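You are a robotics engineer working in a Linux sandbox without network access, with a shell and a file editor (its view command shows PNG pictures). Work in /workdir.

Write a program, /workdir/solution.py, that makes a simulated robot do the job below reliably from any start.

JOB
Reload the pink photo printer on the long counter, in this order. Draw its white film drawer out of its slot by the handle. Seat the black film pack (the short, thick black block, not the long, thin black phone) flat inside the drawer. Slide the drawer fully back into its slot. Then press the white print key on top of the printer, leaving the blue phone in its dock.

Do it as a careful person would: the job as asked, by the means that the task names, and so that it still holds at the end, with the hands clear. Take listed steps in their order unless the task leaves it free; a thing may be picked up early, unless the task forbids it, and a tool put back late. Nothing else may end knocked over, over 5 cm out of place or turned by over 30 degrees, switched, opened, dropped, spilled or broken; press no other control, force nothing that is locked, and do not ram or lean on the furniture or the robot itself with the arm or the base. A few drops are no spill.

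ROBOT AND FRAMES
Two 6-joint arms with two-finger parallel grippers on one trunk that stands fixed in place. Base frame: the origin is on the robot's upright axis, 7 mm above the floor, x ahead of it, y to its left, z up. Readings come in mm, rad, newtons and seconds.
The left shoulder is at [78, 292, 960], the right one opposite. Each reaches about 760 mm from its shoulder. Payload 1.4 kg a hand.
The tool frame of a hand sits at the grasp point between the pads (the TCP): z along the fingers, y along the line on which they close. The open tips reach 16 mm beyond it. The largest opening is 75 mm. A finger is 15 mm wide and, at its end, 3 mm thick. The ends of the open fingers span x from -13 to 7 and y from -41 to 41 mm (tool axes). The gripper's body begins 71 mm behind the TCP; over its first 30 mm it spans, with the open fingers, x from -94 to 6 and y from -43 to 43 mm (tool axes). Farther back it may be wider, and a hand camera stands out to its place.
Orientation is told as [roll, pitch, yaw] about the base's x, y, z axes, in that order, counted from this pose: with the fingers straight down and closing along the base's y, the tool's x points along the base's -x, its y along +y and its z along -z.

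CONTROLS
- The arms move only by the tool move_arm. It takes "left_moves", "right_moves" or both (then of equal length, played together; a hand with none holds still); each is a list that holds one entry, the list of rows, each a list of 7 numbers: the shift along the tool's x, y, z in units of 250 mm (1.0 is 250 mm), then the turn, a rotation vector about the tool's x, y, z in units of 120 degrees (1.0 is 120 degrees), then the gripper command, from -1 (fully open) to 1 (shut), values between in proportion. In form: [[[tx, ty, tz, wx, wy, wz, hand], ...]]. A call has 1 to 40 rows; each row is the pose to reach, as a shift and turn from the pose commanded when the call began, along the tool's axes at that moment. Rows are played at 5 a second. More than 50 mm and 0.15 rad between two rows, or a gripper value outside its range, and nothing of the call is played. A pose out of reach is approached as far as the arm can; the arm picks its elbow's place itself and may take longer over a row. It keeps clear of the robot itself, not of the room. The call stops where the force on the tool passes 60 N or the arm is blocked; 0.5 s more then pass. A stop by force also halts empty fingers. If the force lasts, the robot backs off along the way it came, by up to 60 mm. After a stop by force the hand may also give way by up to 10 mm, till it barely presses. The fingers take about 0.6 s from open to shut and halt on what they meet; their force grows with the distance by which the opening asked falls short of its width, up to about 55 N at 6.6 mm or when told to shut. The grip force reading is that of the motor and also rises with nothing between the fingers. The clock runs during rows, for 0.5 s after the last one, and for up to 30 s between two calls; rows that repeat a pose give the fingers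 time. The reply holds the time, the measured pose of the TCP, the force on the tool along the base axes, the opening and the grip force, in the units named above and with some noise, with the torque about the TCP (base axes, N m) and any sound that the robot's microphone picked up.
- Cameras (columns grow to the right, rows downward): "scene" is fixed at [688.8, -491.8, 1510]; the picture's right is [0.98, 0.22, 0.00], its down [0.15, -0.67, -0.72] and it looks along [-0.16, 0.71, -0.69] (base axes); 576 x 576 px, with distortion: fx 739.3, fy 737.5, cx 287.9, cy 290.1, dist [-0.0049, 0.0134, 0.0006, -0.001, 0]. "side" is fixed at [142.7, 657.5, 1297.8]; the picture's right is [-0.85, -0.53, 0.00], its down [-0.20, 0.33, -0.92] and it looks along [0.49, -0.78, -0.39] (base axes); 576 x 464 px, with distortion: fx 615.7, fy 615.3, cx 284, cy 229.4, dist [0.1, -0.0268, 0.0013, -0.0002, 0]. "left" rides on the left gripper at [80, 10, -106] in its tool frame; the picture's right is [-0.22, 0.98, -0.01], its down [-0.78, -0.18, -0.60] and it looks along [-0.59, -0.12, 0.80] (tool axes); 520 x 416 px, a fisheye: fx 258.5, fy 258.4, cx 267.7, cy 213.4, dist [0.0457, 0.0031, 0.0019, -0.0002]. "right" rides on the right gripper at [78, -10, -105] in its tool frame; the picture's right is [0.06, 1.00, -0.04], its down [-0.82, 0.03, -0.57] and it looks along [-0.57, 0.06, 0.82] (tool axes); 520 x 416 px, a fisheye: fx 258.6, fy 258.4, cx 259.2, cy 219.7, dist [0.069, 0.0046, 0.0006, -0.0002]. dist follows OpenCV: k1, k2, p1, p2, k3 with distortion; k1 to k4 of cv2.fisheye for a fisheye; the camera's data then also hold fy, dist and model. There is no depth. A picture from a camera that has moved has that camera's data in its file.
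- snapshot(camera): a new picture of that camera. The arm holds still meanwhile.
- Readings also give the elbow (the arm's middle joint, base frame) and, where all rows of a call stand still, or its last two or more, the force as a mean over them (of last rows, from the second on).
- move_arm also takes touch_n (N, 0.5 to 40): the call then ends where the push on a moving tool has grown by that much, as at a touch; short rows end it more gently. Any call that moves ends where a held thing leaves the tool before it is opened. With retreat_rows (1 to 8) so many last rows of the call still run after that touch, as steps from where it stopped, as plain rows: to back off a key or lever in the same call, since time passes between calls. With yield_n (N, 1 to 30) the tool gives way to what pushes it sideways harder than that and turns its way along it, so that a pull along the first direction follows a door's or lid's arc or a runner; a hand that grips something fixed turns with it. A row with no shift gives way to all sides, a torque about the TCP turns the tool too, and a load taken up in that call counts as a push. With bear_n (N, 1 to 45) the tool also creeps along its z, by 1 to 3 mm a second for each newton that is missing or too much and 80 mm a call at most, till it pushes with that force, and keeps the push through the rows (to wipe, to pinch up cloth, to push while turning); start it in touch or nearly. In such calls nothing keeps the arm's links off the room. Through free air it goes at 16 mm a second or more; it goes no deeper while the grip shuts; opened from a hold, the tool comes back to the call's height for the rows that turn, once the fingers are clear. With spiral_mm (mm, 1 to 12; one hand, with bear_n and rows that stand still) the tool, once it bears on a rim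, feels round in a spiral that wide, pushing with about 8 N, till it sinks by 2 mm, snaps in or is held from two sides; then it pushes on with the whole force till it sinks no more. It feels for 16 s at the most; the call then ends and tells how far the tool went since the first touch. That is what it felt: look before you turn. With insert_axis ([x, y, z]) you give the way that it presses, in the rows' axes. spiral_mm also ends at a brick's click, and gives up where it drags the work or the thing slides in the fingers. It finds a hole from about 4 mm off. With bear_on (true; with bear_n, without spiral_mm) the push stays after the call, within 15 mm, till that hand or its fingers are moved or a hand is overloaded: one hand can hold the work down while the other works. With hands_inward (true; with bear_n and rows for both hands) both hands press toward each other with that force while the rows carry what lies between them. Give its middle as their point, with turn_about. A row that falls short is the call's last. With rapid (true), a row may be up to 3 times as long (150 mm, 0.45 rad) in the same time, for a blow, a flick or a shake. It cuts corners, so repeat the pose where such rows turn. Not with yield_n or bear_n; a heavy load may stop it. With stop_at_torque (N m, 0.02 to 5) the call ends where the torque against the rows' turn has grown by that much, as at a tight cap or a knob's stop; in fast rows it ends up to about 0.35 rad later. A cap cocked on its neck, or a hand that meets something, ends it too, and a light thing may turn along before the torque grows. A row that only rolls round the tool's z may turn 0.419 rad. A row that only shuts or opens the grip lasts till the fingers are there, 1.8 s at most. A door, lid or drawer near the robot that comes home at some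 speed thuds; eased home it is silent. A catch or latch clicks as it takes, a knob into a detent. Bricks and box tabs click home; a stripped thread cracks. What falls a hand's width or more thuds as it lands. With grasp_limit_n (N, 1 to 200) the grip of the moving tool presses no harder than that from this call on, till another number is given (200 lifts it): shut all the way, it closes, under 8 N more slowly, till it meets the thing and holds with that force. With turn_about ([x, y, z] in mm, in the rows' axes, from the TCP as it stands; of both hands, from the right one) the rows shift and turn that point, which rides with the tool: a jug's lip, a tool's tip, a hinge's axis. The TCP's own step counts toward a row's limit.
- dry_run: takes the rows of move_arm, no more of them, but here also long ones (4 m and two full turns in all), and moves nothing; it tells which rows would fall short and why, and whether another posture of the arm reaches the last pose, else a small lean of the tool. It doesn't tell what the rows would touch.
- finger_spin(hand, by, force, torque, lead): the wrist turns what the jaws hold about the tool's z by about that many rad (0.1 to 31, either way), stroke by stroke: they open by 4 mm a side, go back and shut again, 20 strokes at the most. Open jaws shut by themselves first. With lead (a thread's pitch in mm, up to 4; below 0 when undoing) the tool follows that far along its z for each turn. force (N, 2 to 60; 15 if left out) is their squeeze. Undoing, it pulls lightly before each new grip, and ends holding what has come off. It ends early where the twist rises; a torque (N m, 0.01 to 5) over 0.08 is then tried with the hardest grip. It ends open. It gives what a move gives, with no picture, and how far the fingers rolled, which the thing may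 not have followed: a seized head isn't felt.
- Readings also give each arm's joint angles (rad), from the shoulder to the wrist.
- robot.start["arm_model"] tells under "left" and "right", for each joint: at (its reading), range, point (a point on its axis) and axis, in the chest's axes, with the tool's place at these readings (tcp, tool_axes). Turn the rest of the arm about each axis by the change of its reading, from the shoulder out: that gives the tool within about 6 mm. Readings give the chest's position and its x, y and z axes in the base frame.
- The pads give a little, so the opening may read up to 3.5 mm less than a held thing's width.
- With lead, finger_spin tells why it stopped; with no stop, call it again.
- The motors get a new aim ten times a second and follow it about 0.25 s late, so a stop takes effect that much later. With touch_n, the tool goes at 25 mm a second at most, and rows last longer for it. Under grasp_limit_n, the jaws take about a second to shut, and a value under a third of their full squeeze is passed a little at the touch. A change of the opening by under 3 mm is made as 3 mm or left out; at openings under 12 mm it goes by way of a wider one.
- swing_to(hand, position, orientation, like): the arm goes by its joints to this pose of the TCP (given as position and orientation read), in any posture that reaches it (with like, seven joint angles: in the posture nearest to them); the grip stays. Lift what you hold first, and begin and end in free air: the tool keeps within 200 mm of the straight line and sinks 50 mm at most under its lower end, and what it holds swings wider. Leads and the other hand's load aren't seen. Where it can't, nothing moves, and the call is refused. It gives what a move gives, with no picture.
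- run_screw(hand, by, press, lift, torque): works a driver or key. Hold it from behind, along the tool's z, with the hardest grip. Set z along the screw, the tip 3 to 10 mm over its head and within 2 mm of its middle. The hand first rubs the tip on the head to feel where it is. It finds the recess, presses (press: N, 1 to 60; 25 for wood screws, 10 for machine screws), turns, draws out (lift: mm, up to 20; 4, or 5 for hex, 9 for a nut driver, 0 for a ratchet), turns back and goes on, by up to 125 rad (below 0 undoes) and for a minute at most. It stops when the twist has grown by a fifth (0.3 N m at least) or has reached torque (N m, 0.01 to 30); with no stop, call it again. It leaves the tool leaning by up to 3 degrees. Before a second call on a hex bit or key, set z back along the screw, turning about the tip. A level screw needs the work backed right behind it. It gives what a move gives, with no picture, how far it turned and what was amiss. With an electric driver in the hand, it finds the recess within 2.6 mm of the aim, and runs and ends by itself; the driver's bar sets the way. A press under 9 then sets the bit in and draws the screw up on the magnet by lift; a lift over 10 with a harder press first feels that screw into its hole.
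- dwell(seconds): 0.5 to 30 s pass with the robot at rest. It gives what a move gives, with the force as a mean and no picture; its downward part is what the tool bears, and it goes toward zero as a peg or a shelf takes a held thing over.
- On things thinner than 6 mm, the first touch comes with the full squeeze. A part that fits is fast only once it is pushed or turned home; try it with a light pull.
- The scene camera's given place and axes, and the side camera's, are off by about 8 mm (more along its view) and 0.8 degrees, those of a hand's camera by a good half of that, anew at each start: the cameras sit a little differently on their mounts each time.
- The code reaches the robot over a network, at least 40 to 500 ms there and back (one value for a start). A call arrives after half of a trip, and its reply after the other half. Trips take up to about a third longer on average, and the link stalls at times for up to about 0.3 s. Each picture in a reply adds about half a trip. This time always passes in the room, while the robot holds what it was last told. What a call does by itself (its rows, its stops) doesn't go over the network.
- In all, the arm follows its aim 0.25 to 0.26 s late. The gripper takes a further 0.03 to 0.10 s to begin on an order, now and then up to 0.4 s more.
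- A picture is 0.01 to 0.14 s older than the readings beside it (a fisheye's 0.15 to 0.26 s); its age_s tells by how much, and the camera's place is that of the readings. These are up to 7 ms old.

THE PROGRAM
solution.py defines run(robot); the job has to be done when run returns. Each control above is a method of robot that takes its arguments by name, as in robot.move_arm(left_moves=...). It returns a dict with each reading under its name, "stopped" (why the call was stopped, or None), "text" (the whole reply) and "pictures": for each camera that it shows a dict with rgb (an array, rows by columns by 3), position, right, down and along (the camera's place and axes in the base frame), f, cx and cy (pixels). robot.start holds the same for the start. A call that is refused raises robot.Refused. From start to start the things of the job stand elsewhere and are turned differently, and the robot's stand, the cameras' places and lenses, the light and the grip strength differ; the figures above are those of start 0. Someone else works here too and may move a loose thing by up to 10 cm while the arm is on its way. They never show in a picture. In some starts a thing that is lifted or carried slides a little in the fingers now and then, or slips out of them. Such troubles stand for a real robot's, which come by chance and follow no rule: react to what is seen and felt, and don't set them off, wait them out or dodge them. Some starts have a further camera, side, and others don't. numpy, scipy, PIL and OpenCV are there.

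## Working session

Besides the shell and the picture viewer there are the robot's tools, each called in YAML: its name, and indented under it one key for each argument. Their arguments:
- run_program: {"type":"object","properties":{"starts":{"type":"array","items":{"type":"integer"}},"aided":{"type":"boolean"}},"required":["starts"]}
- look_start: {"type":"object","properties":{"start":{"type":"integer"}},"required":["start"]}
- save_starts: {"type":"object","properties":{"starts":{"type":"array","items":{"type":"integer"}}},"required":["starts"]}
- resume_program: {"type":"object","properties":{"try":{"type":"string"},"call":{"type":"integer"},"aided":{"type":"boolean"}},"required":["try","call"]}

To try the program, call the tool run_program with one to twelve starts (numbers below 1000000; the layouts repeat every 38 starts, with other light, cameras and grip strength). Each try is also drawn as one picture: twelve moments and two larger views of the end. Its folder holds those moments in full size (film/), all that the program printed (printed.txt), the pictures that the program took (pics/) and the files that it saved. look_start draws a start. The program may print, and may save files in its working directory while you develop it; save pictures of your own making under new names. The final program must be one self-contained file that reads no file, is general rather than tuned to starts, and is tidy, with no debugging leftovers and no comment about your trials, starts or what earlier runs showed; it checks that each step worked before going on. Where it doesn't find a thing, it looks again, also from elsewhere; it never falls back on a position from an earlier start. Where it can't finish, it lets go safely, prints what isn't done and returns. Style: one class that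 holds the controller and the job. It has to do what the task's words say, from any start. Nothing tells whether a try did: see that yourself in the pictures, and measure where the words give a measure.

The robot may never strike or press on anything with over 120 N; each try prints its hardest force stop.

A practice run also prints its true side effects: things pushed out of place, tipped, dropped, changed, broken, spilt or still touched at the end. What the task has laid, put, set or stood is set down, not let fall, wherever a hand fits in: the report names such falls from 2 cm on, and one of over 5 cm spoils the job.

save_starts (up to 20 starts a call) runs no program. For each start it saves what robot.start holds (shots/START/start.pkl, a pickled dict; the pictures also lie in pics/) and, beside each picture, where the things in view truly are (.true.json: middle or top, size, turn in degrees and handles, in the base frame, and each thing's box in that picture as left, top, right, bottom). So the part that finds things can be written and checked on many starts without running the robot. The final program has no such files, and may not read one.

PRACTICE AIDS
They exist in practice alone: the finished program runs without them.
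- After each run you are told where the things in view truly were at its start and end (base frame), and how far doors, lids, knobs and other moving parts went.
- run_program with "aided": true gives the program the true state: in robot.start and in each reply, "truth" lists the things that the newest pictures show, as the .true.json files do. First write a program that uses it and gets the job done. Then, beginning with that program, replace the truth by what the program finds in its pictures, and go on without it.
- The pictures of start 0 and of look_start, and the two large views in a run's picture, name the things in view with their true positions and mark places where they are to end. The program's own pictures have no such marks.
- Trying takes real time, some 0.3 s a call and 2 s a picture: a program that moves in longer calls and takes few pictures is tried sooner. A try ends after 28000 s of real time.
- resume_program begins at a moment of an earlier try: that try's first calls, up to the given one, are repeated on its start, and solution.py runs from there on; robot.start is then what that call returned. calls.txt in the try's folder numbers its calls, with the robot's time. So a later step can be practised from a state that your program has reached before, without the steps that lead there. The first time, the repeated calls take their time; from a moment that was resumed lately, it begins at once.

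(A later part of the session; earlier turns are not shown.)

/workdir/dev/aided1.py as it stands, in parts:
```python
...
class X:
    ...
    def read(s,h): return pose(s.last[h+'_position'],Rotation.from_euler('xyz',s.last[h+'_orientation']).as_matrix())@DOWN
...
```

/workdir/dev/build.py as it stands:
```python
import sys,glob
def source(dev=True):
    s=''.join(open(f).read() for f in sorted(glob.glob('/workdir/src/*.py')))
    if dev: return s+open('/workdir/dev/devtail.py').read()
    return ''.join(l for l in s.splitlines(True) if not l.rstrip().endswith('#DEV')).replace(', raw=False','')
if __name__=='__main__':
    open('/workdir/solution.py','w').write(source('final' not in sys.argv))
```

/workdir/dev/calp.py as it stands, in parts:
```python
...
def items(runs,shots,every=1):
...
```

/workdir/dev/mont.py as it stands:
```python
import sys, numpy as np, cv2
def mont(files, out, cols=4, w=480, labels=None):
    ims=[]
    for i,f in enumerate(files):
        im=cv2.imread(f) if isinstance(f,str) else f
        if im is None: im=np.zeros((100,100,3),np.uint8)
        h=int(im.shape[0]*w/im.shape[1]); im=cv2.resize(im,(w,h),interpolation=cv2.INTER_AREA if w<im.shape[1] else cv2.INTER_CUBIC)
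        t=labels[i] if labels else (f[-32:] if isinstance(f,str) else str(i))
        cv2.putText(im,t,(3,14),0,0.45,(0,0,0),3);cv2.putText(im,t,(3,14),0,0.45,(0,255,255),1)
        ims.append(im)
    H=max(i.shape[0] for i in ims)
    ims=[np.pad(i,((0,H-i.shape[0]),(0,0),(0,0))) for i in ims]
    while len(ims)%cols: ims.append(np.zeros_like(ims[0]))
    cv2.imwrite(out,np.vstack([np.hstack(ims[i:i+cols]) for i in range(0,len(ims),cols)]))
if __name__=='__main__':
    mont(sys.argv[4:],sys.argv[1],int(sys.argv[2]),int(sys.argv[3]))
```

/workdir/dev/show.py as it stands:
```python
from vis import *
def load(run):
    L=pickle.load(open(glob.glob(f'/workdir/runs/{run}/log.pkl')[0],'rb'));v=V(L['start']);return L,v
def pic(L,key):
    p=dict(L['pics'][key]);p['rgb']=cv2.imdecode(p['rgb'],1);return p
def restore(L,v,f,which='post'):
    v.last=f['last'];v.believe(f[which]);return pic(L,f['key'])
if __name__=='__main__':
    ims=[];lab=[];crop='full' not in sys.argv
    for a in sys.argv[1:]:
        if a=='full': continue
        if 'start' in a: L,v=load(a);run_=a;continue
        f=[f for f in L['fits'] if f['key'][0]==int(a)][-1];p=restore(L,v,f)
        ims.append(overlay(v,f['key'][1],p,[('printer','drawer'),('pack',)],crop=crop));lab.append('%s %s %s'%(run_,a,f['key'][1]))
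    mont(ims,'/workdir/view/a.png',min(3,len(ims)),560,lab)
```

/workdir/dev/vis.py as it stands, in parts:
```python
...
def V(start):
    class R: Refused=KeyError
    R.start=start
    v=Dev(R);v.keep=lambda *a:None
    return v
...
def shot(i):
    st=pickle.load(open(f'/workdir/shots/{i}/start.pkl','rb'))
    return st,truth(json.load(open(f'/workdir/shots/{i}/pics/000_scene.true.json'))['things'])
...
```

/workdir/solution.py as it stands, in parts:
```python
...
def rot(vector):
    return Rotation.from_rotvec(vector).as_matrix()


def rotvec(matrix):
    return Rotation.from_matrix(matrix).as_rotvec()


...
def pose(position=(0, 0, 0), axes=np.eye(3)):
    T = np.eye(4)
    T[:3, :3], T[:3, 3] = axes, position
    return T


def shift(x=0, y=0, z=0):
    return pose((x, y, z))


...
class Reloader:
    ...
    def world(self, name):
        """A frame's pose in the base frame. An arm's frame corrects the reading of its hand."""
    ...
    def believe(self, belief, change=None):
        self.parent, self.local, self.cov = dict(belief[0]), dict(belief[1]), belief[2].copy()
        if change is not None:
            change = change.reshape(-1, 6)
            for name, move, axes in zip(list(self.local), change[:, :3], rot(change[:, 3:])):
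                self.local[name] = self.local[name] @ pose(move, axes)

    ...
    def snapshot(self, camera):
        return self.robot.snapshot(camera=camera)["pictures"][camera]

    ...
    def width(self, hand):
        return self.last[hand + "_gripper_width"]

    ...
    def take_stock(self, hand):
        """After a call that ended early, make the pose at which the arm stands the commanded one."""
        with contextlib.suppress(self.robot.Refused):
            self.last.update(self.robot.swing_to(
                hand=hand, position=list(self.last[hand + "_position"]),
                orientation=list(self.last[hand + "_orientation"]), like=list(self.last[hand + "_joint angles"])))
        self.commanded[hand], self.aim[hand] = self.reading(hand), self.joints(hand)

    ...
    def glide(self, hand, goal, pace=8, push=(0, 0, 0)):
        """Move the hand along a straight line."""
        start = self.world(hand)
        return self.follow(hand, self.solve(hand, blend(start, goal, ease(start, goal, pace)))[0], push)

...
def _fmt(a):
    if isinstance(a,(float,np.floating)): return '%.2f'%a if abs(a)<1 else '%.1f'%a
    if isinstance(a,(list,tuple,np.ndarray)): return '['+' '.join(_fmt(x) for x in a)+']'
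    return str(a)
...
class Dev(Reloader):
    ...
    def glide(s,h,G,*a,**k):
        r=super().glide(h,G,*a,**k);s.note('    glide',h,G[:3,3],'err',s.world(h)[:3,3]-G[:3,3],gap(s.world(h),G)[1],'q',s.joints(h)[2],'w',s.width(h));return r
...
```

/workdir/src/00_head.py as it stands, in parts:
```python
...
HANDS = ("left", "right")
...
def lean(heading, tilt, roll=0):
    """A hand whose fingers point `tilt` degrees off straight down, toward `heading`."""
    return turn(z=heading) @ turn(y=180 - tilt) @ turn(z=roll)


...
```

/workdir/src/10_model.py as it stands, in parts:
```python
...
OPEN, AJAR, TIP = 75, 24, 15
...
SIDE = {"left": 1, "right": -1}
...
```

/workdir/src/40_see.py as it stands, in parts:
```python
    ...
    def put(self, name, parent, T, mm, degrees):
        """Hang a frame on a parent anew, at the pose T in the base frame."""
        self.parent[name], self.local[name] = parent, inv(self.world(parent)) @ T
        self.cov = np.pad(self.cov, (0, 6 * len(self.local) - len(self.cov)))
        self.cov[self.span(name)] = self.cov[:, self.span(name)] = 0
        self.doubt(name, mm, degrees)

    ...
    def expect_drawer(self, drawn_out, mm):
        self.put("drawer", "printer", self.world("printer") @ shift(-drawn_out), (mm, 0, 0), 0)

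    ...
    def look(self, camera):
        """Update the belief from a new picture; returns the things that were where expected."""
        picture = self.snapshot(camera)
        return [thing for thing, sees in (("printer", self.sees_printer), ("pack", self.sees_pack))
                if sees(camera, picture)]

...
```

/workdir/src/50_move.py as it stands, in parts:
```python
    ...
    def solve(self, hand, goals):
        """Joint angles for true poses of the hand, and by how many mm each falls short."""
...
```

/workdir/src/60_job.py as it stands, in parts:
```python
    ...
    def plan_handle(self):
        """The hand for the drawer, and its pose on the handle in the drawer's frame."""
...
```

```bash
cd /workdir && for s in 13; do n=$(grep -n "at handle" runs/010_start$s/notes.txt | head -1| cut -d: -f1); sed -n "$((n-3)),$((n+16))p" runs/010_start$s/notes.txt | cut -c1-130; echo ...; n=$(grep -n "SEATED?" runs/010_start$s/notes.txt | cut -d: -f1); sed -n "$((n-5)),\$p" runs/010_start$s/notes.txt | cut -c1-130; echo; done
```

```text
12 23s   fit left printer OK 0.79 371 P [716.0 80.8 797.8 3.7] out -0.00 arm [0.17 -0.39 -8.5]
12 23s steer [2.1 0.06]
13 25s     glide left [690.7 80.6 826.7] err [0.12 -0.04 1.0] 0.22 q 0.89 w 24.0
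13 25s at handle [-0.18 0.79 -0.63]
14 27s     grip left 0 w 6.4 moved [-0.40 -0.10 -0.50]
15 30s     glide left [650.5 77.9 827.2] err [12.9 -2.3 1.00] 3.3 q 1.2 w 6.4
16 30s   fit left printer OK 0.70 359 P [712.4 77.7 797.8 1.0] out 17.5 arm [4.6 1.6 -9.6]
17 32s     glide left [627.9 76.9 827.1] err [9.0 0.40 -0.70] 2.3 q 1.5 w 6.4
18 32s   fit left printer OK 0.77 349 P [711.8 77.1 797.8 0.18] out 47.2 arm [5.0 1.9 -8.9]
19 35s     glide left [597.2 77.4 827.1] err [5.9 0.63 -1.0] 1.3 q 1.7 w 6.0
20 35s   fit left printer OK 0.78 301 P [710.9 76.9 797.8 -0.24] out 79.9 arm [5.5 1.9 -8.2]
21 39s     glide left [572.5 78.2 826.8] err [5.6 0.47 -0.20] 0.92 q 1.8 w 6.0
22 39s   fit left printer OK 0.81 293 P [711.2 76.8 797.8 -0.58] out 106.0 arm [5.3 2.0 -8.1]
23 41s     glide left [572.9 78.8 826.7] err [2.8 -0.35 -0.50] 0.49 q 1.8 w 6.0
24 41s   fit left printer OK 0.84 299 P [710.8 76.1 797.8 -0.79] out 107.7 arm [5.4 2.1 -7.7]
25 43s     grip left 20 w 20.0 moved [-1.4 2.0 -0.50]
26 45s     glide left [547.5 88.0 847.3] err [-0.45 -0.59 -2.9] 0.48 q 2.0 w 20.0
27 45s   fit left printer OK 0.84 267 P [712.0 75.8 797.7 -1.1] out 106.9 arm [0.87 0.04 -8.7]
27 45s   fit left pack OK 0.92 23 K counter [-118.7 -191.7 9.0] [-0.00 -0.00 -18.0]
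27 45s ready 1.2 0.71 False
...
57 89s     glide left [639.9 76.3 832.5] err [0.29 0.55 -1.3] 0.30 q 1.1 w 63.2
58 90s     grip left 72 w 72.4 moved [0.00 -0.60 -2.0]
59 93s     glide left [640.1 76.2 869.2] err [-0.80 1.2 -4.2] 0.55 q 1.0 w 72.4
59 93s travel left [609.9 76.9 919.7] [9]
61 94s   fit left printer OK 0.77 366 P [711.2 75.7 797.7 -0.70] out 106.8 arm [-0.87 -2.5 -7.2]
61 94s SEATED? 1.1 1.1 0.64
61 94s travel left [545.3 89.6 886.8] [16]
63 100s   fit left printer OK 0.83 315 P [711.2 75.7 797.7 -0.65] out 106.9 arm [-0.95 -1.6 -8.7]
64 102s     glide left [564.2 83.4 842.1] err [-0.24 -0.12 -1.8] 0.12 q 1.8 w 24.4
65 104s     trim 1 err [0.56 -0.02 -0.70] 0.19
66 104s   fit left printer OK 0.77 360 P [711.3 76.1 797.7 -0.47] out 107.0 arm [-1.7 -4.3 -7.9]
67 105s     trim 1 err [0.03 -0.76 0.50] 0.72
68 105s   fit left printer OK 0.78 360 P [711.3 76.2 797.7 -0.45] out 107.0 arm [-1.6 -4.5 -8.0]
68 105s steer [1.0 0.73]
69 108s     glide left [579.1 78.7 826.6] err [-0.80 -1.2 0.34] 0.20 q 1.7 w 24.4
69 108s at handle [-1.4 -0.33 -0.52]
70 110s     grip left 0 w 6.4 moved [0.00 0.00 -0.30]
71 112s     glide left [618.3 77.1 826.7] err [-4.3 -2.9 0.50] 0.83 q 1.5 w 6.0
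72 112s   fit left printer NO 0.43 351 P [711.3 76.2 797.7 -0.45] out 71.3 arm [-1.6 -4.5 -8.0]
72 112s   fit left printer NO 0.51 340 P [711.3 76.2 797.7 -0.45] out 71.3 arm [-1.6 -4.5 -8.0]
73 114s     grip left 20 w 20.0 moved [2.0 -1.3 -0.20]
74 116s     glide left [592.3 80.5 851.7] err [-2.8 0.73 -5.1] 0.41 q 1.6 w 20.0
75 116s   fit left printer NO 0.45 345 P [711.3 76.2 797.7 -0.45] out 71.3 arm [-1.6 -4.5 -8.0]
75 116s   fit left printer OK 0.63 350 P [724.3 73.4 797.6 -0.61] out 105.8 arm [-21.9 -0.25 -9.4]
75 116s travel left [558.2 93.7 882.6] [10]
77 118s   fit left printer OK 0.77 288 P [724.5 73.5 797.6 -0.67] out 106.0 arm [-22.0 -2.3 -10.1]
78 121s     glide left [577.8 84.6 839.9] err [-0.97 -1.1 -1.3] 0.55 q 1.7 w 24.0
81 125s     trim 3 err [0.73 -0.41 -0.45] 0.71
82 125s   fit left printer OK 0.78 357 P [724.7 73.1 797.6 -0.90] out 106.2 arm [-21.4 0.77 -8.8]
83 126s     trim 1 err [-0.20 -0.97 0.87] 0.92
84 126s   fit left printer OK 0.79 336 P [724.8 73.1 797.6 -0.97] out 106.4 arm [-21.6 0.74 -8.6]
84 126s steer [1.6 0.96]
85 129s     glide left [593.0 77.6 826.0] err [0.63 -1.6 -0.91] 0.24 q 1.6 w 24.0
85 129s at handle [-1.1 -0.23 1.5]
86 131s     grip left 0 w 6.4 moved [0.30 0.30 0.40]
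87 133s     glide left [633.9 75.7 825.5] err [-2.6 -3.1 0.50] 0.65 q 1.4 w 6.0
88 133s   fit left printer NO 0.41 328 P [724.8 73.1 797.6 -0.97] out 69.0 arm [-21.6 0.74 -8.6]
88 133s   fit left printer NO 0.42 327 P [724.8 73.1 797.6 -0.97] out 69.0 arm [-21.6 0.74 -8.6]
89 136s     grip left 20 w 20.0 moved [-0.20 -0.70 -0.10]
90 137s     glide left [607.0 83.9 848.1] err [-1.4 0.21 -3.9] 0.65 q 1.6 w 20.0
91 137s   fit left printer NO 0.40 329 P [724.8 73.1 797.6 -0.97] out 69.0 arm [-21.6 0.74 -8.6]
91 137s   fit left printer NO 0.55 328 P [724.8 73.1 797.6 -0.97] out 69.0 arm [-21.6 0.74 -8.6]
92 137s   fit scene printer NO 0.50 307 P [724.8 73.1 797.6 -0.97] out 69.0
92 137s   fit scene printer NO 0.49 306 P [724.8 73.1 797.6 -0.97] out 69.0
92 137s search scene printer [0 0 0 0] [0 0 0 0]
92 137s   found False P [724.8 73.1 797.6 -0.97] out 69.0 K drawer [55.4 0.00 22.0] [0.00 0.00 0.00]
93 137s   fit side printer NO 0.48 198 P [724.8 73.1 797.6 -0.97] out 69.0
93 137s   fit side printer NO 0.48 197 P [724.8 73.1 797.6 -0.97] out 69.0
93 137s search side printer [0 0] [0 0]
93 137s   found False P [724.8 73.1 797.6 -0.97] out 69.0 K drawer [55.4 0.00 22.0] [0.00 0.00 0.00]
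93 137s travel left [490.0 170.0 1010.0] [1]
95 145s   fit left printer NO 0.55 182 P [724.8 73.1 797.6 -0.97] out 69.0 arm [-21.6 0.74 -8.6]
95 145s   fit left printer OK 0.72 201 P [731.9 71.8 797.7 -2.7] out 107.1 arm [-45.9 6.0 -10.0]
95 145s travel left [563.1 104.9 875.3] [18]
97 150s   fit left printer OK 0.79 239 P [732.0 71.7 797.6 -2.7] out 107.4 arm [-49.6 8.1 -9.1]
98 153s     glide left [583.3 91.3 836.2] err [-0.63 -0.29 -0.49] 0.36 q 1.7 w 24.0
99 153s   fit left printer OK 0.82 261 P [732.1 71.7 797.6 -2.6] out 107.2 arm [-50.0 8.2 -9.1]
99 153s steer [1.3 0.59]
100 155s     glide left [599.4 80.8 825.2] err [0.87 1.9 -0.46] 0.08 q 1.6 w 24.0
100 155s at handle [2.1 0.06 -0.03]
101 157s     grip left 0 w 6.4 moved [0.10 0.30 -0.10]
102 160s     glide left [640.3 81.1 824.6] err [-1.7 -1.9 0.20] 0.31 q 1.4 w 6.4
103 160s   fit left printer NO 0.44 269 P [732.1 71.7 797.6 -2.6] out 68.8 arm [-50.0 8.2 -9.1]
103 160s   fit left printer NO 0.45 269 P [732.1 71.7 797.6 -2.6] out 68.8 arm [-50.0 8.2 -9.1]
104 162s     grip left 20 w 20.0 moved [1.6 0.50 0.30]
105 164s     glide left [615.1 96.4 842.8] err [-0.58 0.56 -4.9] 0.79 q 1.5 w 20.0
106 164s   fit left printer NO 0.46 281 P [732.1 71.7 797.6 -2.6] out 68.8 arm [-50.0 8.2 -9.1]
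106 164s   fit left printer OK 0.62 274 P [745.5 70.6 797.5 -3.2] out 105.5 arm [-71.4 11.9 -11.1]
106 164s travel left [576.0 105.0 870.6] [9]
108 166s   fit left printer OK 0.76 238 P [745.7 70.3 797.5 -2.9] out 106.3 arm [-69.9 14.3 -10.6]
109 168s     glide left [596.7 90.6 833.8] err [0.78 0.41 0.29] 0.21 q 1.6 w 24.0
110 168s   fit left printer OK 0.81 240 P [745.9 70.4 797.6 -2.7] out 106.4 arm [-71.1 14.1 -10.1]
110 168s steer [1.1 0.40]
111 170s     glide left [613.8 79.8 824.5] err [-0.44 -0.08 0.96] 0.20 q 1.4 w 24.0
111 170s at handle [-0.46 0.64 -0.71]
112 173s     grip left 0 w 6.0 moved [-0.30 0.00 -0.90]
113 175s     glide left [653.0 77.8 824.6] err [-2.3 -2.0 0.40] 0.59 q 1.2 w 6.0
114 175s   fit left printer NO 0.43 259 P [745.9 70.4 797.6 -2.7] out 68.6 arm [-71.1 14.1 -10.1]
114 175s   fit left printer NO 0.44 258 P [745.9 70.4 797.6 -2.7] out 68.6 arm [-71.1 14.1 -10.1]
115 177s     grip left 20 w 20.0 moved [0.20 -0.70 0.00]
116 179s     glide left [624.2 92.0 840.0] err [-2.2 -0.09 -6.6] 0.71 q 1.4 w 20.0
117 179s   fit left printer NO 0.40 230 P [745.9 70.4 797.6 -2.7] out 68.6 arm [-71.1 14.1 -10.1]
117 179s   fit left printer OK 0.62 227 P [758.9 69.0 797.5 -3.0] out 104.1 arm [-91.5 17.8 -11.5]
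117 179s travel left [340.0 410.0 1010.0] [-6 3]
```

```bash
cd /workdir && for s in 8; do n=$(grep -n "at handle" runs/010_start$s/notes.txt | head -1| cut -d: -f1); sed -n "$((n-1)),$((n+14))p" runs/010_start$s/notes.txt | cut -c1-130; echo ...; n=$(grep -n "SEATED?" runs/010_start$s/notes.txt | cut -d: -f1); sed -n "$((n)),$((n+30))p" runs/010_start$s/notes.txt | cut -c1-130; echo; done
```

```text
13 23s     glide left [713.7 99.0 834.0] err [-1.7 0.07 -0.07] 0.44 q 0.84 w 24.1
13 23s at handle [-0.21 -1.2 -1.2]
14 25s     grip left 0 w 6.2 moved [0.50 0.00 0.50]
15 28s     glide left [672.6 96.3 834.4] err [7.9 -0.68 -2.8] 2.3 q 1.2 w 6.2
16 28s   fit left printer OK 0.72 332 P [739.0 99.0 805.5 3.2] out 32.8 arm [-0.03 -1.4 9.0]
17 30s     glide left [640.7 92.8 833.5] err [7.5 1.4 -0.80] 1.5 q 1.5 w 6.2
18 30s   fit left printer OK 0.75 312 P [739.1 99.7 805.5 3.1] out 65.3 arm [-0.10 -1.7 9.7]
19 34s     glide left [608.3 91.7 833.4] err [6.5 1.8 -0.70] 1.4 q 1.7 w 6.2
20 34s   fit left printer OK 0.77 294 P [739.2 100.2 805.5 2.8] out 98.7 arm [-0.17 -2.0 10.3]
21 36s     glide left [602.5 92.7 833.3] err [5.6 1.00 -0.10] 0.86 q 1.7 w 6.2
22 36s   fit left printer OK 0.80 280 P [738.7 101.2 805.5 3.0] out 104.9 arm [-0.03 -2.2 10.1]
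23 38s     glide left [602.1 93.1 833.0] err [2.4 -0.08 -0.50] 0.59 q 1.8 w 6.2
24 38s   fit left printer OK 0.84 275 P [739.3 100.2 805.5 2.6] out 109.2 arm [-0.18 -2.1 10.8]
25 39s     grip left 20 w 20.2 moved [0.20 -0.30 1.7]
26 41s     glide left [577.4 103.9 854.0] err [-1.4 -0.33 -1.4] 0.39 q 1.9 w 20.2
27 41s   fit left printer OK 0.83 248 P [739.6 100.1 805.5 2.4] out 108.4 arm [-1.5 -3.6 10.5]
...
64 85s SEATED? 0.94 0.81 0.51
64 85s travel left [571.4 112.5 893.1] [9]
66 90s   fit left printer OK 0.75 297 P [738.2 97.6 805.2 1.6] out 108.0 arm [0.00 -7.2 7.1]
67 92s     glide left [590.4 102.8 848.9] err [-0.36 0.09 -0.25] 0.18 q 1.7 w 24.4
68 92s   fit left printer OK 0.79 338 P [738.3 97.4 805.1 1.6] out 108.2 arm [-1.1 -6.0 8.7]
68 92s steer [2.4 0.25]
69 94s     glide left [604.9 95.9 833.9] err [-0.51 0.25 -0.66] 0.17 q 1.6 w 24.4
69 94s at handle [0.29 -0.82 0.04]
70 97s     grip left 0 w 6.2 moved [0.40 -0.10 0.40]
71 99s     glide left [644.8 97.2 833.6] err [-8.5 0.47 0.40] 2.1 q 1.4 w 6.2
72 99s   fit left printer OK 0.73 323 P [741.7 98.0 805.1 2.1] out 84.0 arm [-4.8 -6.9 8.4]
73 101s     glide left [672.6 98.2 833.7] err [-1.3 2.3 1.5] 0.76 q 1.1 w 6.2
74 101s   fit left printer NO 0.33 333 P [741.7 98.0 805.1 2.1] out 45.2 arm [-4.8 -6.9 8.4]
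74 101s   fit left printer NO 0.38 330 P [741.7 98.0 805.1 2.1] out 45.2 arm [-4.8 -6.9 8.4]
75 103s     grip left 20 w 20.2 moved [-0.30 -0.60 -1.3]
76 105s     glide left [648.4 110.5 858.5] err [-0.35 -0.65 -3.2] 0.33 q 1.2 w 20.2
77 105s   fit left printer NO 0.36 333 P [741.7 98.0 805.1 2.1] out 45.2 arm [-4.8 -6.9 8.4]
77 105s   fit left printer NO 0.58 326 P [741.7 98.0 805.1 2.1] out 45.2 arm [-4.8 -6.9 8.4]
78 105s   fit scene printer NO 0.52 372 P [741.7 98.0 805.1 2.1] out 45.2
78 105s   fit scene printer NO 0.52 372 P [741.7 98.0 805.1 2.1] out 45.2
78 105s search scene printer [0.71 0 0] [0.71 0 0]
78 105s   found True P [778.0 104.6 805.5 2.6] out 58.3 K drawer [56.0 -0.00 22.0] [0.00 0.00 -0.00]
78 105s travel left [654.7 124.0 881.6] [4]
80 107s   fit left printer OK 0.60 263 P [778.1 104.6 805.5 2.7] out 58.3 arm [-6.1 -3.8 11.1]
81 109s     glide left [676.7 112.5 843.3] err [2.8 -0.26 8.0] 0.99 q 1.4 w 24.1
85 114s     trim 4 err [3.8 -0.86 6.4] 6.5
86 114s   fit left printer OK 0.59 272 P [778.3 103.9 805.6 2.9] out 58.2 arm [-10.1 3.3 13.2]
87 116s     glide left [676.9 111.5 843.4] err [4.1 2.2 7.8] 1.4 q 1.4 w 24.1
91 120s     trim 4 err [3.5 -0.10 7.1] 6.1
92 120s   fit left printer OK 0.63 279 P [778.2 103.8 805.6 2.9] out 58.2 arm [-9.3 4.5 13.4]
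93 122s     glide left [676.8 111.4 843.4] err [5.4 1.2 8.3] 2.3 q 1.4 w 24.1
```

```bash
cd /workdir/dev && python3 show.py 010_start13 12 16 20 24 68 72 88 010_start8 72 74 full; python3 - <<'E'
from show import *
for run in ('010_start13','010_start8','010_start11'):
    L,v=load(run);seen=set()
    for f in L['fits']:
        l=f['last'];h=f['key'][1]
        if h in HANDS and 3<l[h+'_gripper_width']<10 and f['key'] not in seen:
            seen.add(f['key']);print(run,f['key'],l[h+'_position'],l[h+'_ft_force'],l[h+'_ft_torque'])
E
```

```text
010_start13 (16, 'left') [663.2, 76.0, 836.7] [16.7, -3.3, -4.9] [0.2, -0.08, -0.23]
010_start13 (18, 'left') [632.2, 75.7, 836.0] [15.6, -2.9, -0.8] [0.24, -0.06, -0.24]
010_start13 (20, 'left') [598.1, 76.2, 835.0] [13.2, -2.4, -0.3] [0.16, -0.15, -0.16]
010_start13 (22, 'left') [572.6, 76.8, 834.8] [13.3, -1.5, -0.9] [0.13, -0.08, -0.11]
010_start13 (24, 'left') [570.4, 76.5, 834.3] [11.4, -2.8, 0.0] [0.08, -0.11, -0.09]
010_start13 (72, 'left') [615.6, 78.7, 835.2] [-10.2, 2.6, 3.9] [-0.16, 0.01, 0.07]
010_start13 (88, 'left') [652.9, 71.8, 834.6] [-8.9, 2.4, 1.9] [-0.09, -0.05, 0.09]
010_start13 (103, 'left') [688.7, 71.1, 833.9] [-14.4, 2.7, 3.9] [-0.12, -0.09, 0.08]
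010_start13 (114, 'left') [721.8, 61.7, 835.1] [-9.5, 2.9, 2.3] [-0.14, -0.02, 0.01]
010_start8 (16, 'left') [680.7, 96.4, 824.5] [14.2, -2.8, -4.5] [0.03, -0.04, -0.14]
010_start8 (18, 'left') [648.3, 95.6, 823.7] [10.9, -2.2, -4.8] [0.08, -0.01, -0.15]
010_start8 (20, 'left') [614.9, 95.3, 823.0] [10.7, -2.0, -4.8] [0.04, -0.02, -0.27]
010_start8 (22, 'left') [608.2, 95.7, 822.9] [12.1, -1.3, -0.2] [0.12, 0.09, -0.12]
010_start8 (24, 'left') [604.5, 95.3, 822.4] [11.6, -1.7, -0.1] [0.14, 0.1, -0.07]
010_start8 (72, 'left') [637.4, 103.6, 825.3] [-13.1, 3.2, 3.8] [-0.3, -0.02, 0.12]
010_start8 (74, 'left') [676.1, 107.4, 826.8] [-10.0, 1.1, 1.2] [-0.11, 0.05, 0.11]
010_start8 (141, 'left') [753.8, 92.2, 825.8] [-10.6, 3.2, 2.2] [-0.14, -0.14, 0.15]
010_start11 (15, 'left') [663.3, 72.2, 821.1] [7.6, -2.3, -1.3] [-0.02, -0.09, 0.02]
010_start11 (17, 'left') [623.8, 72.9, 820.5] [6.8, -2.5, -1.4] [-0.07, 0.04, -0.12]
010_start11 (19, 'left') [591.3, 73.4, 820.2] [6.1, -1.8, -2.2] [-0.02, 0.09, -0.06]
010_start11 (56, 'left') [634.5, 74.5, 820.4] [-8.7, 2.7, 2.2] [-0.18, -0.02, 0.06]
010_start11 (58, 'left') [676.3, 73.9, 821.1] [-7.6, 1.6, -0.8] [-0.13, -0.04, 0.08]
010_start11 (60, 'left') [703.7, 73.6, 821.3] [-8.1, 1.8, 1.4] [-0.13, -0.08, 0.0]
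```

View /workdir/view/a.png

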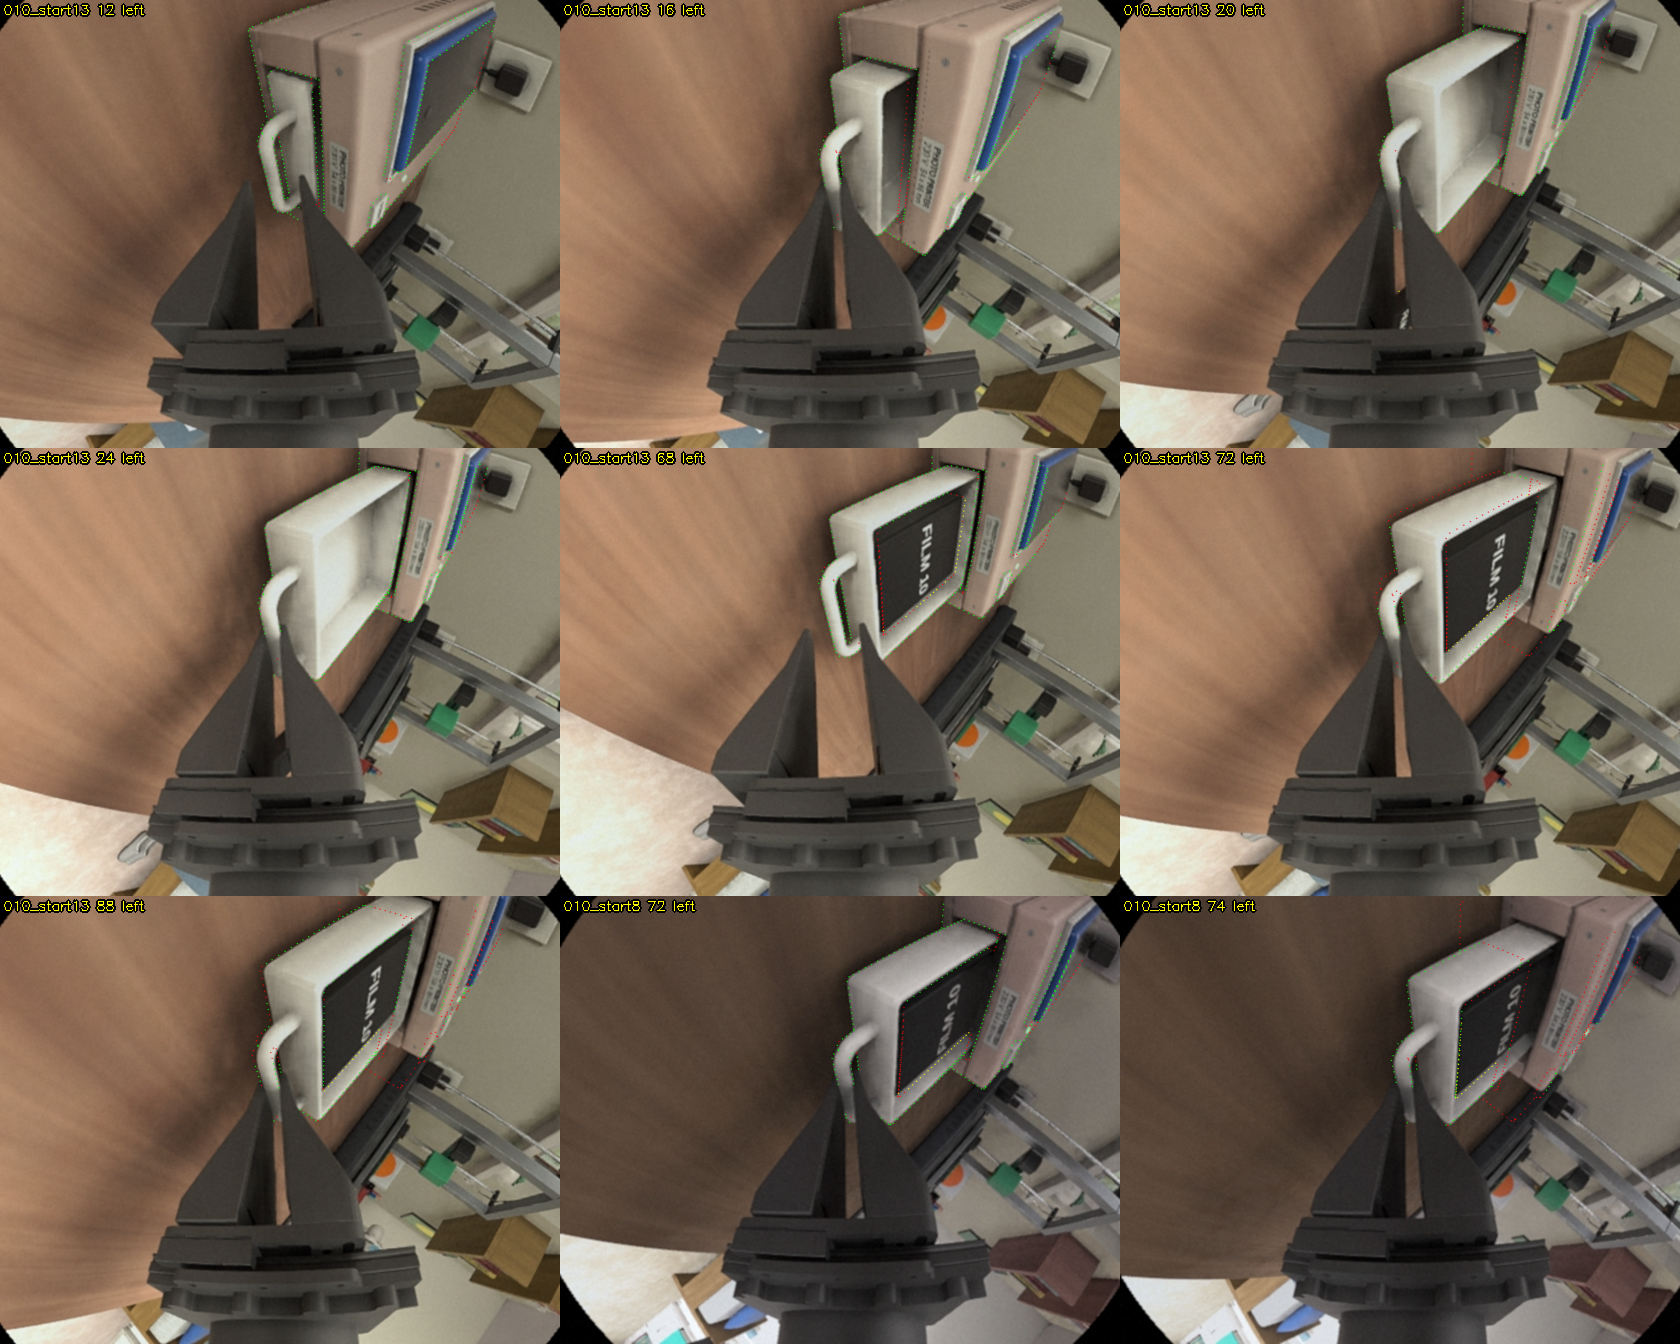

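```bash
cd /workdir/dev && cat > resume.py <<'E'
"""python3 resume.py RUN CALL test.py : builds solution.py = dev source + test(d), with the belief of that moment."""
import sys,pickle,base64,zlib
from build import source
run,call,test=sys.argv[1],int(sys.argv[2]),sys.argv[3]
L=pickle.load(open(f'/workdir/runs/{run}/log.pkl','rb'))
st=dict(L['start']);st['pictures']={c:{k:v for k,v in p.items() if k!='rgb'} for c,p in st['pictures'].items()}
f=[f for f in L['fits'] if f['key'][0]<=call][-1]
blob=base64.b64encode(zlib.compress(pickle.dumps((st,f['post'],f['last'])))).decode()
open('/workdir/solution.py','w').write(source()+'''
import base64,zlib
def tprinter(T):
    d=T['film drawer'];R=rot([0,0,np.arctan2(-d['axis'][1],-d['axis'][0])])
    return pose((np.array(d['centre'])+R@[-54.5+d['now'],0,-17]+np.array(d['handles'][0])+R@[20+d['now'],0,-24])/2,R),d['now']
def tp(d):
    P,o=tprinter(d.T);return _fmt([*P[:3,3],np.degrees(rotvec(P[:3,:3])[2])])+' out %%.1f axz %%.3f'%%(o,d.T['film drawer']['axis'][2])
def run(robot):
    st,b,last=pickle.loads(zlib.decompress(base64.b64decode("%s")))
    now=dict(robot.start);now.pop('pictures',None)
    class R:
        start={**st,**{k:v for k,v in last.items()},**now};Refused=robot.Refused
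        def __getattr__(s,n): return getattr(robot,n)
    d=Dev(R());d.believe(b)
    for h in HANDS:
        w=d.width(h);d.opening[h]=0 if w<10 or d.parent['pack']==h else min(w,75);d.take_stock(h)
    try: test(d)
    except Exception: print(traceback.format_exc()[-900:])
    open('notes.txt','w').write('\\n'.join(d.lines)+'\\n')
    pickle.dump(dict(start=R.start,fits=d.fits,pics=d.pics),open('log.pkl','wb'))
'''%blob+open(test).read())
E
cat > x1.py <<'E'
def test(d):
    h='left'
    def show(*a):
        d.snapshot('scene');print(*a,tp(d),'F',d.last[h+'_ft_force'],'hand',d.last[h+'_position'])
    show('start')
    inward=d.world('printer')[:3,0]
    for down,force,L in ((0,1.5,10),(2,3,10),(3.5,4,10),(5,5,10),(5,6,10),(6.5,6,10),(6.5,7,15),(3,6,15),(0,5,10),(0,-5,-10),(3,-6,-15),(5,-7,-15)):
        s=d.world(h);d.glide(h,shift(*inward*L)@s,3,inward*force+[0,0,-down]);show(down,force,L,'err %.1f'%((d.world(h)-s)[:3,3]@inward-L))
E
python3 resume.py 010_start13 70 x1.py; sed -n 68,73p ../runs/010_start13/calls.txt | cut -c1-150
```

```text
68 105.6 s snapshot
69 107.6 s move_arm
70 109.7 s move_arm
71 112.0 s move_arm
72 112.4 s snapshot
73 114.3 s move_arm
```

resume_program:
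  try: "010_start13"
  call: 70
  aided: true

```text
start 13: the program ran to its end; ended at 140 s after 27 calls; force stops 0; side effects: photo printer was pushed out of place; photo printer drawer is still touched; picture: runs/011_start13/film.png
truly, at the start (base frame, mm): film drawer middle [767.0, 88.0, 817.0], slid to 0.0 (shut 0.0, open 110.0); film pack middle [590.0, -108.0, 808.0], turned -109.0 degrees; photo printer print key middle [747.0, 40.0, 863.0], slid to -0.0 (shut 0.0, open 3.0)
truly, at the end (base frame, mm): film drawer middle [715.0, 81.0, 817.0], slid to 106.4 (shut 0.0, open 110.0); film pack middle [717.0, 83.0, 821.0], turned -91.0 degrees; film drawer top [719.0, 81.0, 812.0], turned -91.0 degrees; photo printer print key middle [798.0, 34.0, 863.0], slid to -0.0 (shut 0.0, open 3.0); photo printer middle [868.0, 41.0, 832.0], turned -91.0 degrees; mobile phone middle [881.0, 101.0, 866.0], turned 89.0 degrees; card pouch middle [593.0, -471.0, 800.0], turned 95.0 degrees; second counter top drawer middle [721.0, -158.0, 608.0], slid to 0.0 (shut 0.0, open 448.0); mobile phone middle [612.0, -349.0, 804.0], turned 95.0 degrees; card pouch middle [605.0, -600.0, 800.0], turned 95.0 degrees; charging pad middle [856.0, 408.0, 806.0], turned -143.0 degrees; photo printer cord middle [1040.0, 82.0, 817.0]; charging pad cord middle [981.0, 314.0, 809.0]; trip form middle [541.0, 489.0, 800.0], its own corners [[601.0, 602.0, 800.0], [455.0, 583.0, 800.0], [482.0, 375.0, 800.0], [628.0, 394.0, 800.0]], 100% lying open
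truly, parts that move: film drawer slides from 0 (shut) to 110 (open) mm: 0 at the start, 0 to 106.8 on the way, 106.4 at the end; photo printer print key slides from 0 (shut) to 3 (open) mm: -0 at the start, -0 to -0 on the way, -0 at the end; printer bed slides from -50 (shut) to 65 (open) mm: 0 at the start, 0 to 0 on the way, 0 at the end; second counter top drawer slides from 0 (shut) to 448 (open) mm: 0 at the start, 0 to 0 on the way, 0 at the end
start [710.0 80.6 799.5 -0.57] out 106.8 axz 0.000 F [-0.9, -0.2, 1.1] hand [579.5, 81.0, 835.2]
0 1.5 10 err -3.0 [715.9 79.6 799.5 -0.57] out 106.7 axz 0.000 F [-8.9, 2.4, 3.3] hand [586.5, 80.9, 834.7]
2 3 10 err -2.2 [723.5 79.5 799.5 0.00] out 106.7 axz 0.000 F [-10.2, 3.2, 4.2] hand [594.3, 80.5, 834.2]
3.5 4 10 err -2.0 [731.3 79.0 799.5 0.00] out 106.6 axz 0.000 F [-11.6, 1.8, 5.7] hand [602.3, 79.9, 833.9]
5 5 10 err -1.0 [740.3 77.6 799.5 -0.57] out 106.6 axz 0.000 F [-9.7, 1.6, 7.1] hand [611.3, 79.9, 833.8]
5 6 10 err 1.3 [751.7 77.6 799.5 -0.57] out 106.5 axz 0.000 F [-11.1, 2.0, 6.6] hand [622.6, 80.0, 833.6]
6.5 6 10 err 1.1 [763.2 77.6 799.5 -0.57] out 106.5 axz 0.000 F [-10.4, 2.4, 6.5] hand [633.7, 80.3, 833.3]
6.5 7 15 err 3.5 [781.1 77.7 799.5 -1.1] out 106.4 axz 0.000 F [-9.7, 1.2, 7.5] hand [652.2, 81.6, 833.5]
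3 6 15 err 4.2 [800.1 78.7 799.5 -1.1] out 106.4 axz 0.000 F [-9.6, 2.1, 3.1] hand [671.4, 83.0, 835.2]
0 5 10 err 2.0 [811.0 78.2 799.5 -1.1] out 106.3 axz 0.000 F [-11.2, 3.1, 1.3] hand [683.4, 82.8, 836.2]
0 -5 -10 err -2.5 [801.5 79.7 799.5 -1.1] out 106.3 axz 0.000 F [7.5, -1.6, 0.4] hand [670.9, 79.2, 835.3]
3 -6 -15 err -3.0 [784.6 79.7 799.5 -1.1] out 106.4 axz 0.000 F [8.1, -0.6, 2.8] hand [652.9, 77.9, 833.6]
5 -7 -15 err -3.8 [767.1 80.6 799.5 -0.57] out 106.4 axz 0.000 F [8.5, -0.9, 3.4] hand [634.1, 77.1, 831.4]
```

```bash
cd /workdir/dev && cat > tbrace.py <<'E'
from vis import *
for i in range(20):
    st,T=shot(i);v=V(st);P,now=tprinter(T)
    v.put('counter',None,shift(z=P[2,3]),0,0);v.put('printer','counter',P,0,0);v.expect_drawer(0,0)
    h,g=v.plan_handle();out=[]
    for hand,side in SIDE.items():
        v.arms[hand]['low'][2]=.1
        key=(P@shift(11,56*side,61.7))[:3,3]
        x,y=(key-v.arms[hand]['point'][0])[:2]
        poses=np.array([shift(*key)@shift(z=8)@lean(np.degrees(np.arctan2(y,x)),t,90*side)@shift(z=-TIP) for t in (50,56,62,68,74,80,86)])
        q,m=v.solve(hand,poses);out.append('%d '%np.hypot(x,y)+' '.join('%.2f'%a if b<.5 else ' -- ' for a,b in zip(q[:,2],m)))
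    print('%2d'%i,P[:3,3].round(),h[0],'t%d'%np.degrees(np.arccos(-g[2,2])),' | '.join(out))
print(v.arms['left']['point'],v.arms['left']['low'],v.arms['left']['high'],v.arms['left']['tool'][:3,3])
E
python3 tbrace.py
```

```text
 0 [723.  92. 793.] l t47 687 1.01 1.18 1.31 1.39 1.45 1.47 1.47 | 756  --   --  0.43 0.71 0.83 0.88 0.87
 1 [693.  96. 805.] l t45 655 1.27 1.41 1.52 1.60 1.65 1.68 1.68 | 733  --  0.63 0.87 1.01 1.10 1.14 1.14
 2 [728.  99. 798.] l t47 692 0.95 1.14 1.27 1.36 1.42 1.44 1.44 | 762  --   --   --  0.60 0.75 0.81 0.81
 3 [700.  73. 800.] l t45 670 1.16 1.31 1.43 1.51 1.56 1.59 1.58 | 726  --  0.75 0.95 1.08 1.15 1.19 1.19
 4 [740.  36. 805.] l t54 719 0.51 0.85 1.03 1.14 1.22 1.25 1.25 | 747  --   --  0.66 0.85 0.95 1.00 1.00
 5 [701. -11. 796.] r t48 704 0.81 1.03 1.17 1.27 1.33 1.36 1.36 | 688 1.00 1.17 1.30 1.39 1.45 1.47 1.47
 6 [740.  -7. 804.] r t56 733  --  0.62 0.87 1.01 1.09 1.13 1.13 | 731  --  0.66 0.89 1.03 1.11 1.15 1.15
 7 [732. -46. 795.] r t51 749  --   --  0.63 0.82 0.92 0.97 0.96 | 704 0.81 1.03 1.17 1.27 1.33 1.36 1.35
 8 [730.  97. 806.] l t47 692 0.94 1.13 1.26 1.36 1.42 1.45 1.45 | 765  --   --   --  0.54 0.71 0.78 0.79
 9 [720. 104. 800.] l t45 682 1.05 1.22 1.34 1.43 1.49 1.51 1.51 | 758  --   --  0.35 0.69 0.82 0.87 0.87
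10 [720.  25. 791.] l t48 709 0.74 0.98 1.13 1.23 1.29 1.32 1.31 | 718 0.57 0.87 1.04 1.15 1.21 1.24 1.24
11 [725.  63. 796.] l t47 700 0.86 1.06 1.20 1.30 1.36 1.39 1.38 | 741  --  0.44 0.77 0.92 1.01 1.05 1.05
12 [729. -30. 796.] r t53 740  --  0.48 0.79 0.94 1.03 1.06 1.06 | 705 0.79 1.01 1.16 1.26 1.32 1.35 1.34
13 [713.  84. 800.] l t45 678 1.09 1.25 1.37 1.46 1.51 1.54 1.53 | 744  --   --  0.71 0.88 0.98 1.02 1.02
14 [742.  61. 791.] l t50 718 0.57 0.87 1.04 1.15 1.22 1.24 1.24 | 755  --   --  0.48 0.73 0.84 0.89 0.89
15 [705. 150. 795.] l t45 656 1.28 1.42 1.52 1.60 1.65 1.67 1.66 | 770  --   --   --  0.33 0.61 0.69 0.68
16 [731.  68. 803.] l t48 706 0.77 1.00 1.15 1.25 1.32 1.35 1.35 | 748  --   --  0.65 0.84 0.94 0.99 0.99
17 [714.  39. 802.] l t48 693 0.94 1.13 1.26 1.35 1.41 1.44 1.44 | 725  --  0.77 0.96 1.09 1.16 1.20 1.20
18 [720. 162. 799.] l t45 669 1.17 1.32 1.44 1.52 1.57 1.59 1.59 | 790  --   --   --   --   --   --   -- 
19 [715.   7. 808.] l t50 711 0.67 0.93 1.10 1.21 1.28 1.31 1.31 | 706 0.75 0.99 1.14 1.25 1.32 1.35 1.35
[[  60.1  300.   919.1]
 [  80.1  299.9  960. ]
 [ 198.2  299.2 1196.1]
 [ 440.6  297.9 1126.4]
 [ 480.3  297.7 1052.5]
 [ 440.9  297.6 1017.1]] [-2.5 -1.5  0.1 -1.5  0.1 -2. ] [3.  2.  3.  1.5 3.1 2. ] [397.2 296.9 885.9]
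```

```bash
cd /workdir && tail -32 runs/010_start4/notes.txt | cut -c1-140; grep -h " key " runs/010_start{7,9,10,11,12}/notes.txt | cut -c1-80; echo; for r in runs/0{09,10}_start*; do n=$(grep -n "at handle" $r/notes.txt | head -1| cut -d: -f1); echo $r $(sed -n "$((n+2))p;$((n+4))p" $r/notes.txt | sed 's/.*err//; s/q .*//'); done
```

```text
87 140s     glide left [720.9 37.3 832.7] err [-0.72 0.16 0.60] 0.14 q 0.87 w 6.1
88 140s   fit left printer OK 0.82 404 P [745.5 34.6 805.4 2.3] out 0.28 arm [3.9 -2.9 -7.3]
89 142s     grip left 20 w 20.2 moved [0.30 0.10 -0.30]
90 143s     glide left [695.5 51.9 852.6] err [-1.2 1.1 -5.5] 0.85 q 1.1 w 20.2
91 143s   fit left printer OK 0.82 377 P [745.4 34.6 805.4 2.4] out 0.49 arm [4.2 -2.7 -8.2]
91 143s touch 5.5
91 143s travel left [340.0 410.0 1010.0] [-1]
92 150s travel right [741.9 -24.4 916.4] [-1]
94 157s   fit right printer OK 0.79 347 P [745.6 36.3 805.4 2.6] out 0.81 arm [2.6 -3.3 -1.5]
95 159s     glide right [763.7 -13.8 889.0] err [-4.4 -2.0 -9.7] 0.80 q 0.40 w 0.00
99 164s     trim 4 err [-0.55 -0.30 -8.7] 1.1
100 164s   fit right printer OK 0.72 318 P [745.7 36.1 805.4 2.5] out 0.88 arm [1.2 0.36 -2.6]
101 166s     glide right [763.8 -14.1 889.0] err [-3.8 -0.80 -9.8] 1.1 q 0.38 w 0.00
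105 171s     trim 4 err [-0.15 -0.30 2.6] 1.4
106 171s   fit right printer OK 0.73 339 P [745.7 36.1 805.4 2.4] out 0.89 arm [1.3 0.33 -1.7]
108 174s     trim 2 err [0.05 -0.01 -2.0] 1.6
109 174s   fit right printer OK 0.75 328 P [745.7 36.1 805.4 2.4] out 0.94 arm [1.4 0.04 -2.1]
109 174s steer [2.3 1.7]
110 176s     glide right [763.8 -14.1 879.0] err [0.39 -1.6 -0.51] 0.78 q 0.30 w 0.00
111 177s     glide right [763.8 -14.1 877.0] err [-0.91 -1.5 1.4] 0.38 q 0.35 w 0.00
111 177s key 1 [-0.93 -1.4 1.5] 
112 178s     glide right [763.8 -14.1 877.0] err [-0.51 -1.3 -1.0] 0.50 q 0.35 w 0.00
112 178s key 2.5 [-0.54 -1.2 -0.89] 
113 180s     glide right [763.8 -14.1 877.0] err [-1.0 -0.15 -2.3] 0.28 q 0.32 w 0.00
113 180s key 4.5 [-1.00 -0.09 -2.2] 
114 181s     glide right [763.8 -14.1 877.0] err [-1.3 -0.65 -3.6] 0.22 q 0.34 w 0.00
114 181s key 7 [-1.3 -0.58 -3.6] 
115 181s !! move_arm None [heard: click]
115 182s     glide right [763.8 -14.1 877.0] err [-3.2 -1.8 -7.4] 1.00 q 0.39 w 0.00
115 182s key 10 [-3.4 -1.6 -7.6] heard: click
116 185s     glide right [755.2 -17.6 915.8] err [-0.22 -0.88 -4.0] 0.38 q 0.56 w 0.00
116 185s travel right [340.0 -410.0 1010.0] [5]
77 107s key 1 [-0.13 -0.44 -0.85] 
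78 108s key 2.5 [-1.1 0.52 -3.1] heard: click
79 110s key 4.5 [-1.6 -0.78 -4.3] heard: click
95 155s key 1 [-0.58 -0.32 -0.49] 
96 157s key 2.5 [-0.89 0.00 -2.7] heard: click
97 158s key 4.5 [-1.6 0.14 -3.6] heard: click
72 114s key 1 [-0.60 0.07 -1.2] heard: click
73 115s key 2.5 [-0.54 -0.85 -2.9] heard: click
74 116s key 4.5 [-1.1 0.57 -4.0] heard: click
69 106s key 1 [-1.2 -0.32 -2.2] heard: click
70 108s key 2.5 [-1.1 -0.18 -3.1] heard: click
71 109s key 4.5 [-1.2 -0.16 -4.1] heard: click
84 143s key 1 [-0.11 0.26 -1.1] heard: click
85 144s key 2.5 [-0.31 0.05 -2.2] heard: click
86 146s key 4.5 [-0.54 0.34 -3.5] heard: click

runs/009_start1 [-1.4 -2.8 -0.20] 0.32 [-0.26 -0.46 -0.60] 0.27
runs/009_start2 [0.48 -0.51 0.30] 0.34 [0.38 0.36 -0.80] 0.21
runs/009_start3 [2.1 -2.8 0.20] 1.1 [3.7 -0.77 -0.70] 0.86
runs/009_start4 [1.4 -1.9 -0.10] 0.63 [0.67 -0.31 -0.10] 0.32
runs/009_start5 [-1.2 3.4 -0.20] 0.45 28 49s fit right pack OK 0.77 25 K counter [-175.4 -126.9 9.0] [-0.00 0.00 23.4]
runs/009_start6 [0.20 1.0 0.10] 0.46 [-0.10 0.02 -0.60] 0.13
runs/010_start10 [2.0 -2.2 -0.20] 1.1 [3.6 -0.43 -0.30] 0.78
runs/010_start11 [1.3 -2.0 0.20] 0.32 [0.49 -0.22 -0.60] 0.13
runs/010_start12 [0.56 0.57 0.90] 0.39 [0.65 -0.14 -1.0] 0.16
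runs/010_start13 [12.9 -2.3 1.00] 3.3 [9.0 0.40 -0.70] 2.3
runs/010_start4 [1.5 -0.94 0.50] 0.67 [0.47 -0.23 -0.30] 0.29
runs/010_start7 [0.43 1.5 0.30] 0.28 [-1.2 0.83 -0.30] 0.23
runs/010_start8 [7.9 -0.68 -2.8] 2.3 [7.5 1.4 -0.80] 1.5
runs/010_start9 [3.5 0.11 0.20] 0.94 [1.6 0.21 -0.70] 0.49
```

```bash
cd /workdir/dev && cat > x1.py <<'E'
def test(d):
    h='right';G=d.world(h)
    def show(*a):
        d.snapshot('scene');print(*a,'key',d.T['photo printer print key']['now'],tp(d),'F',d.last[h+'_ft_force'],_fmt((d.world(h)-G)[:3,3]),d.heard)
    for down in (3,6,9,12,15,19,24):
        d.glide(h,shift(z=-2)@G,3,(0,0,-down));show(down)
    d.look(h)
E
python3 resume.py 009_start4 116 x1.py
```

```text
(no output)
```

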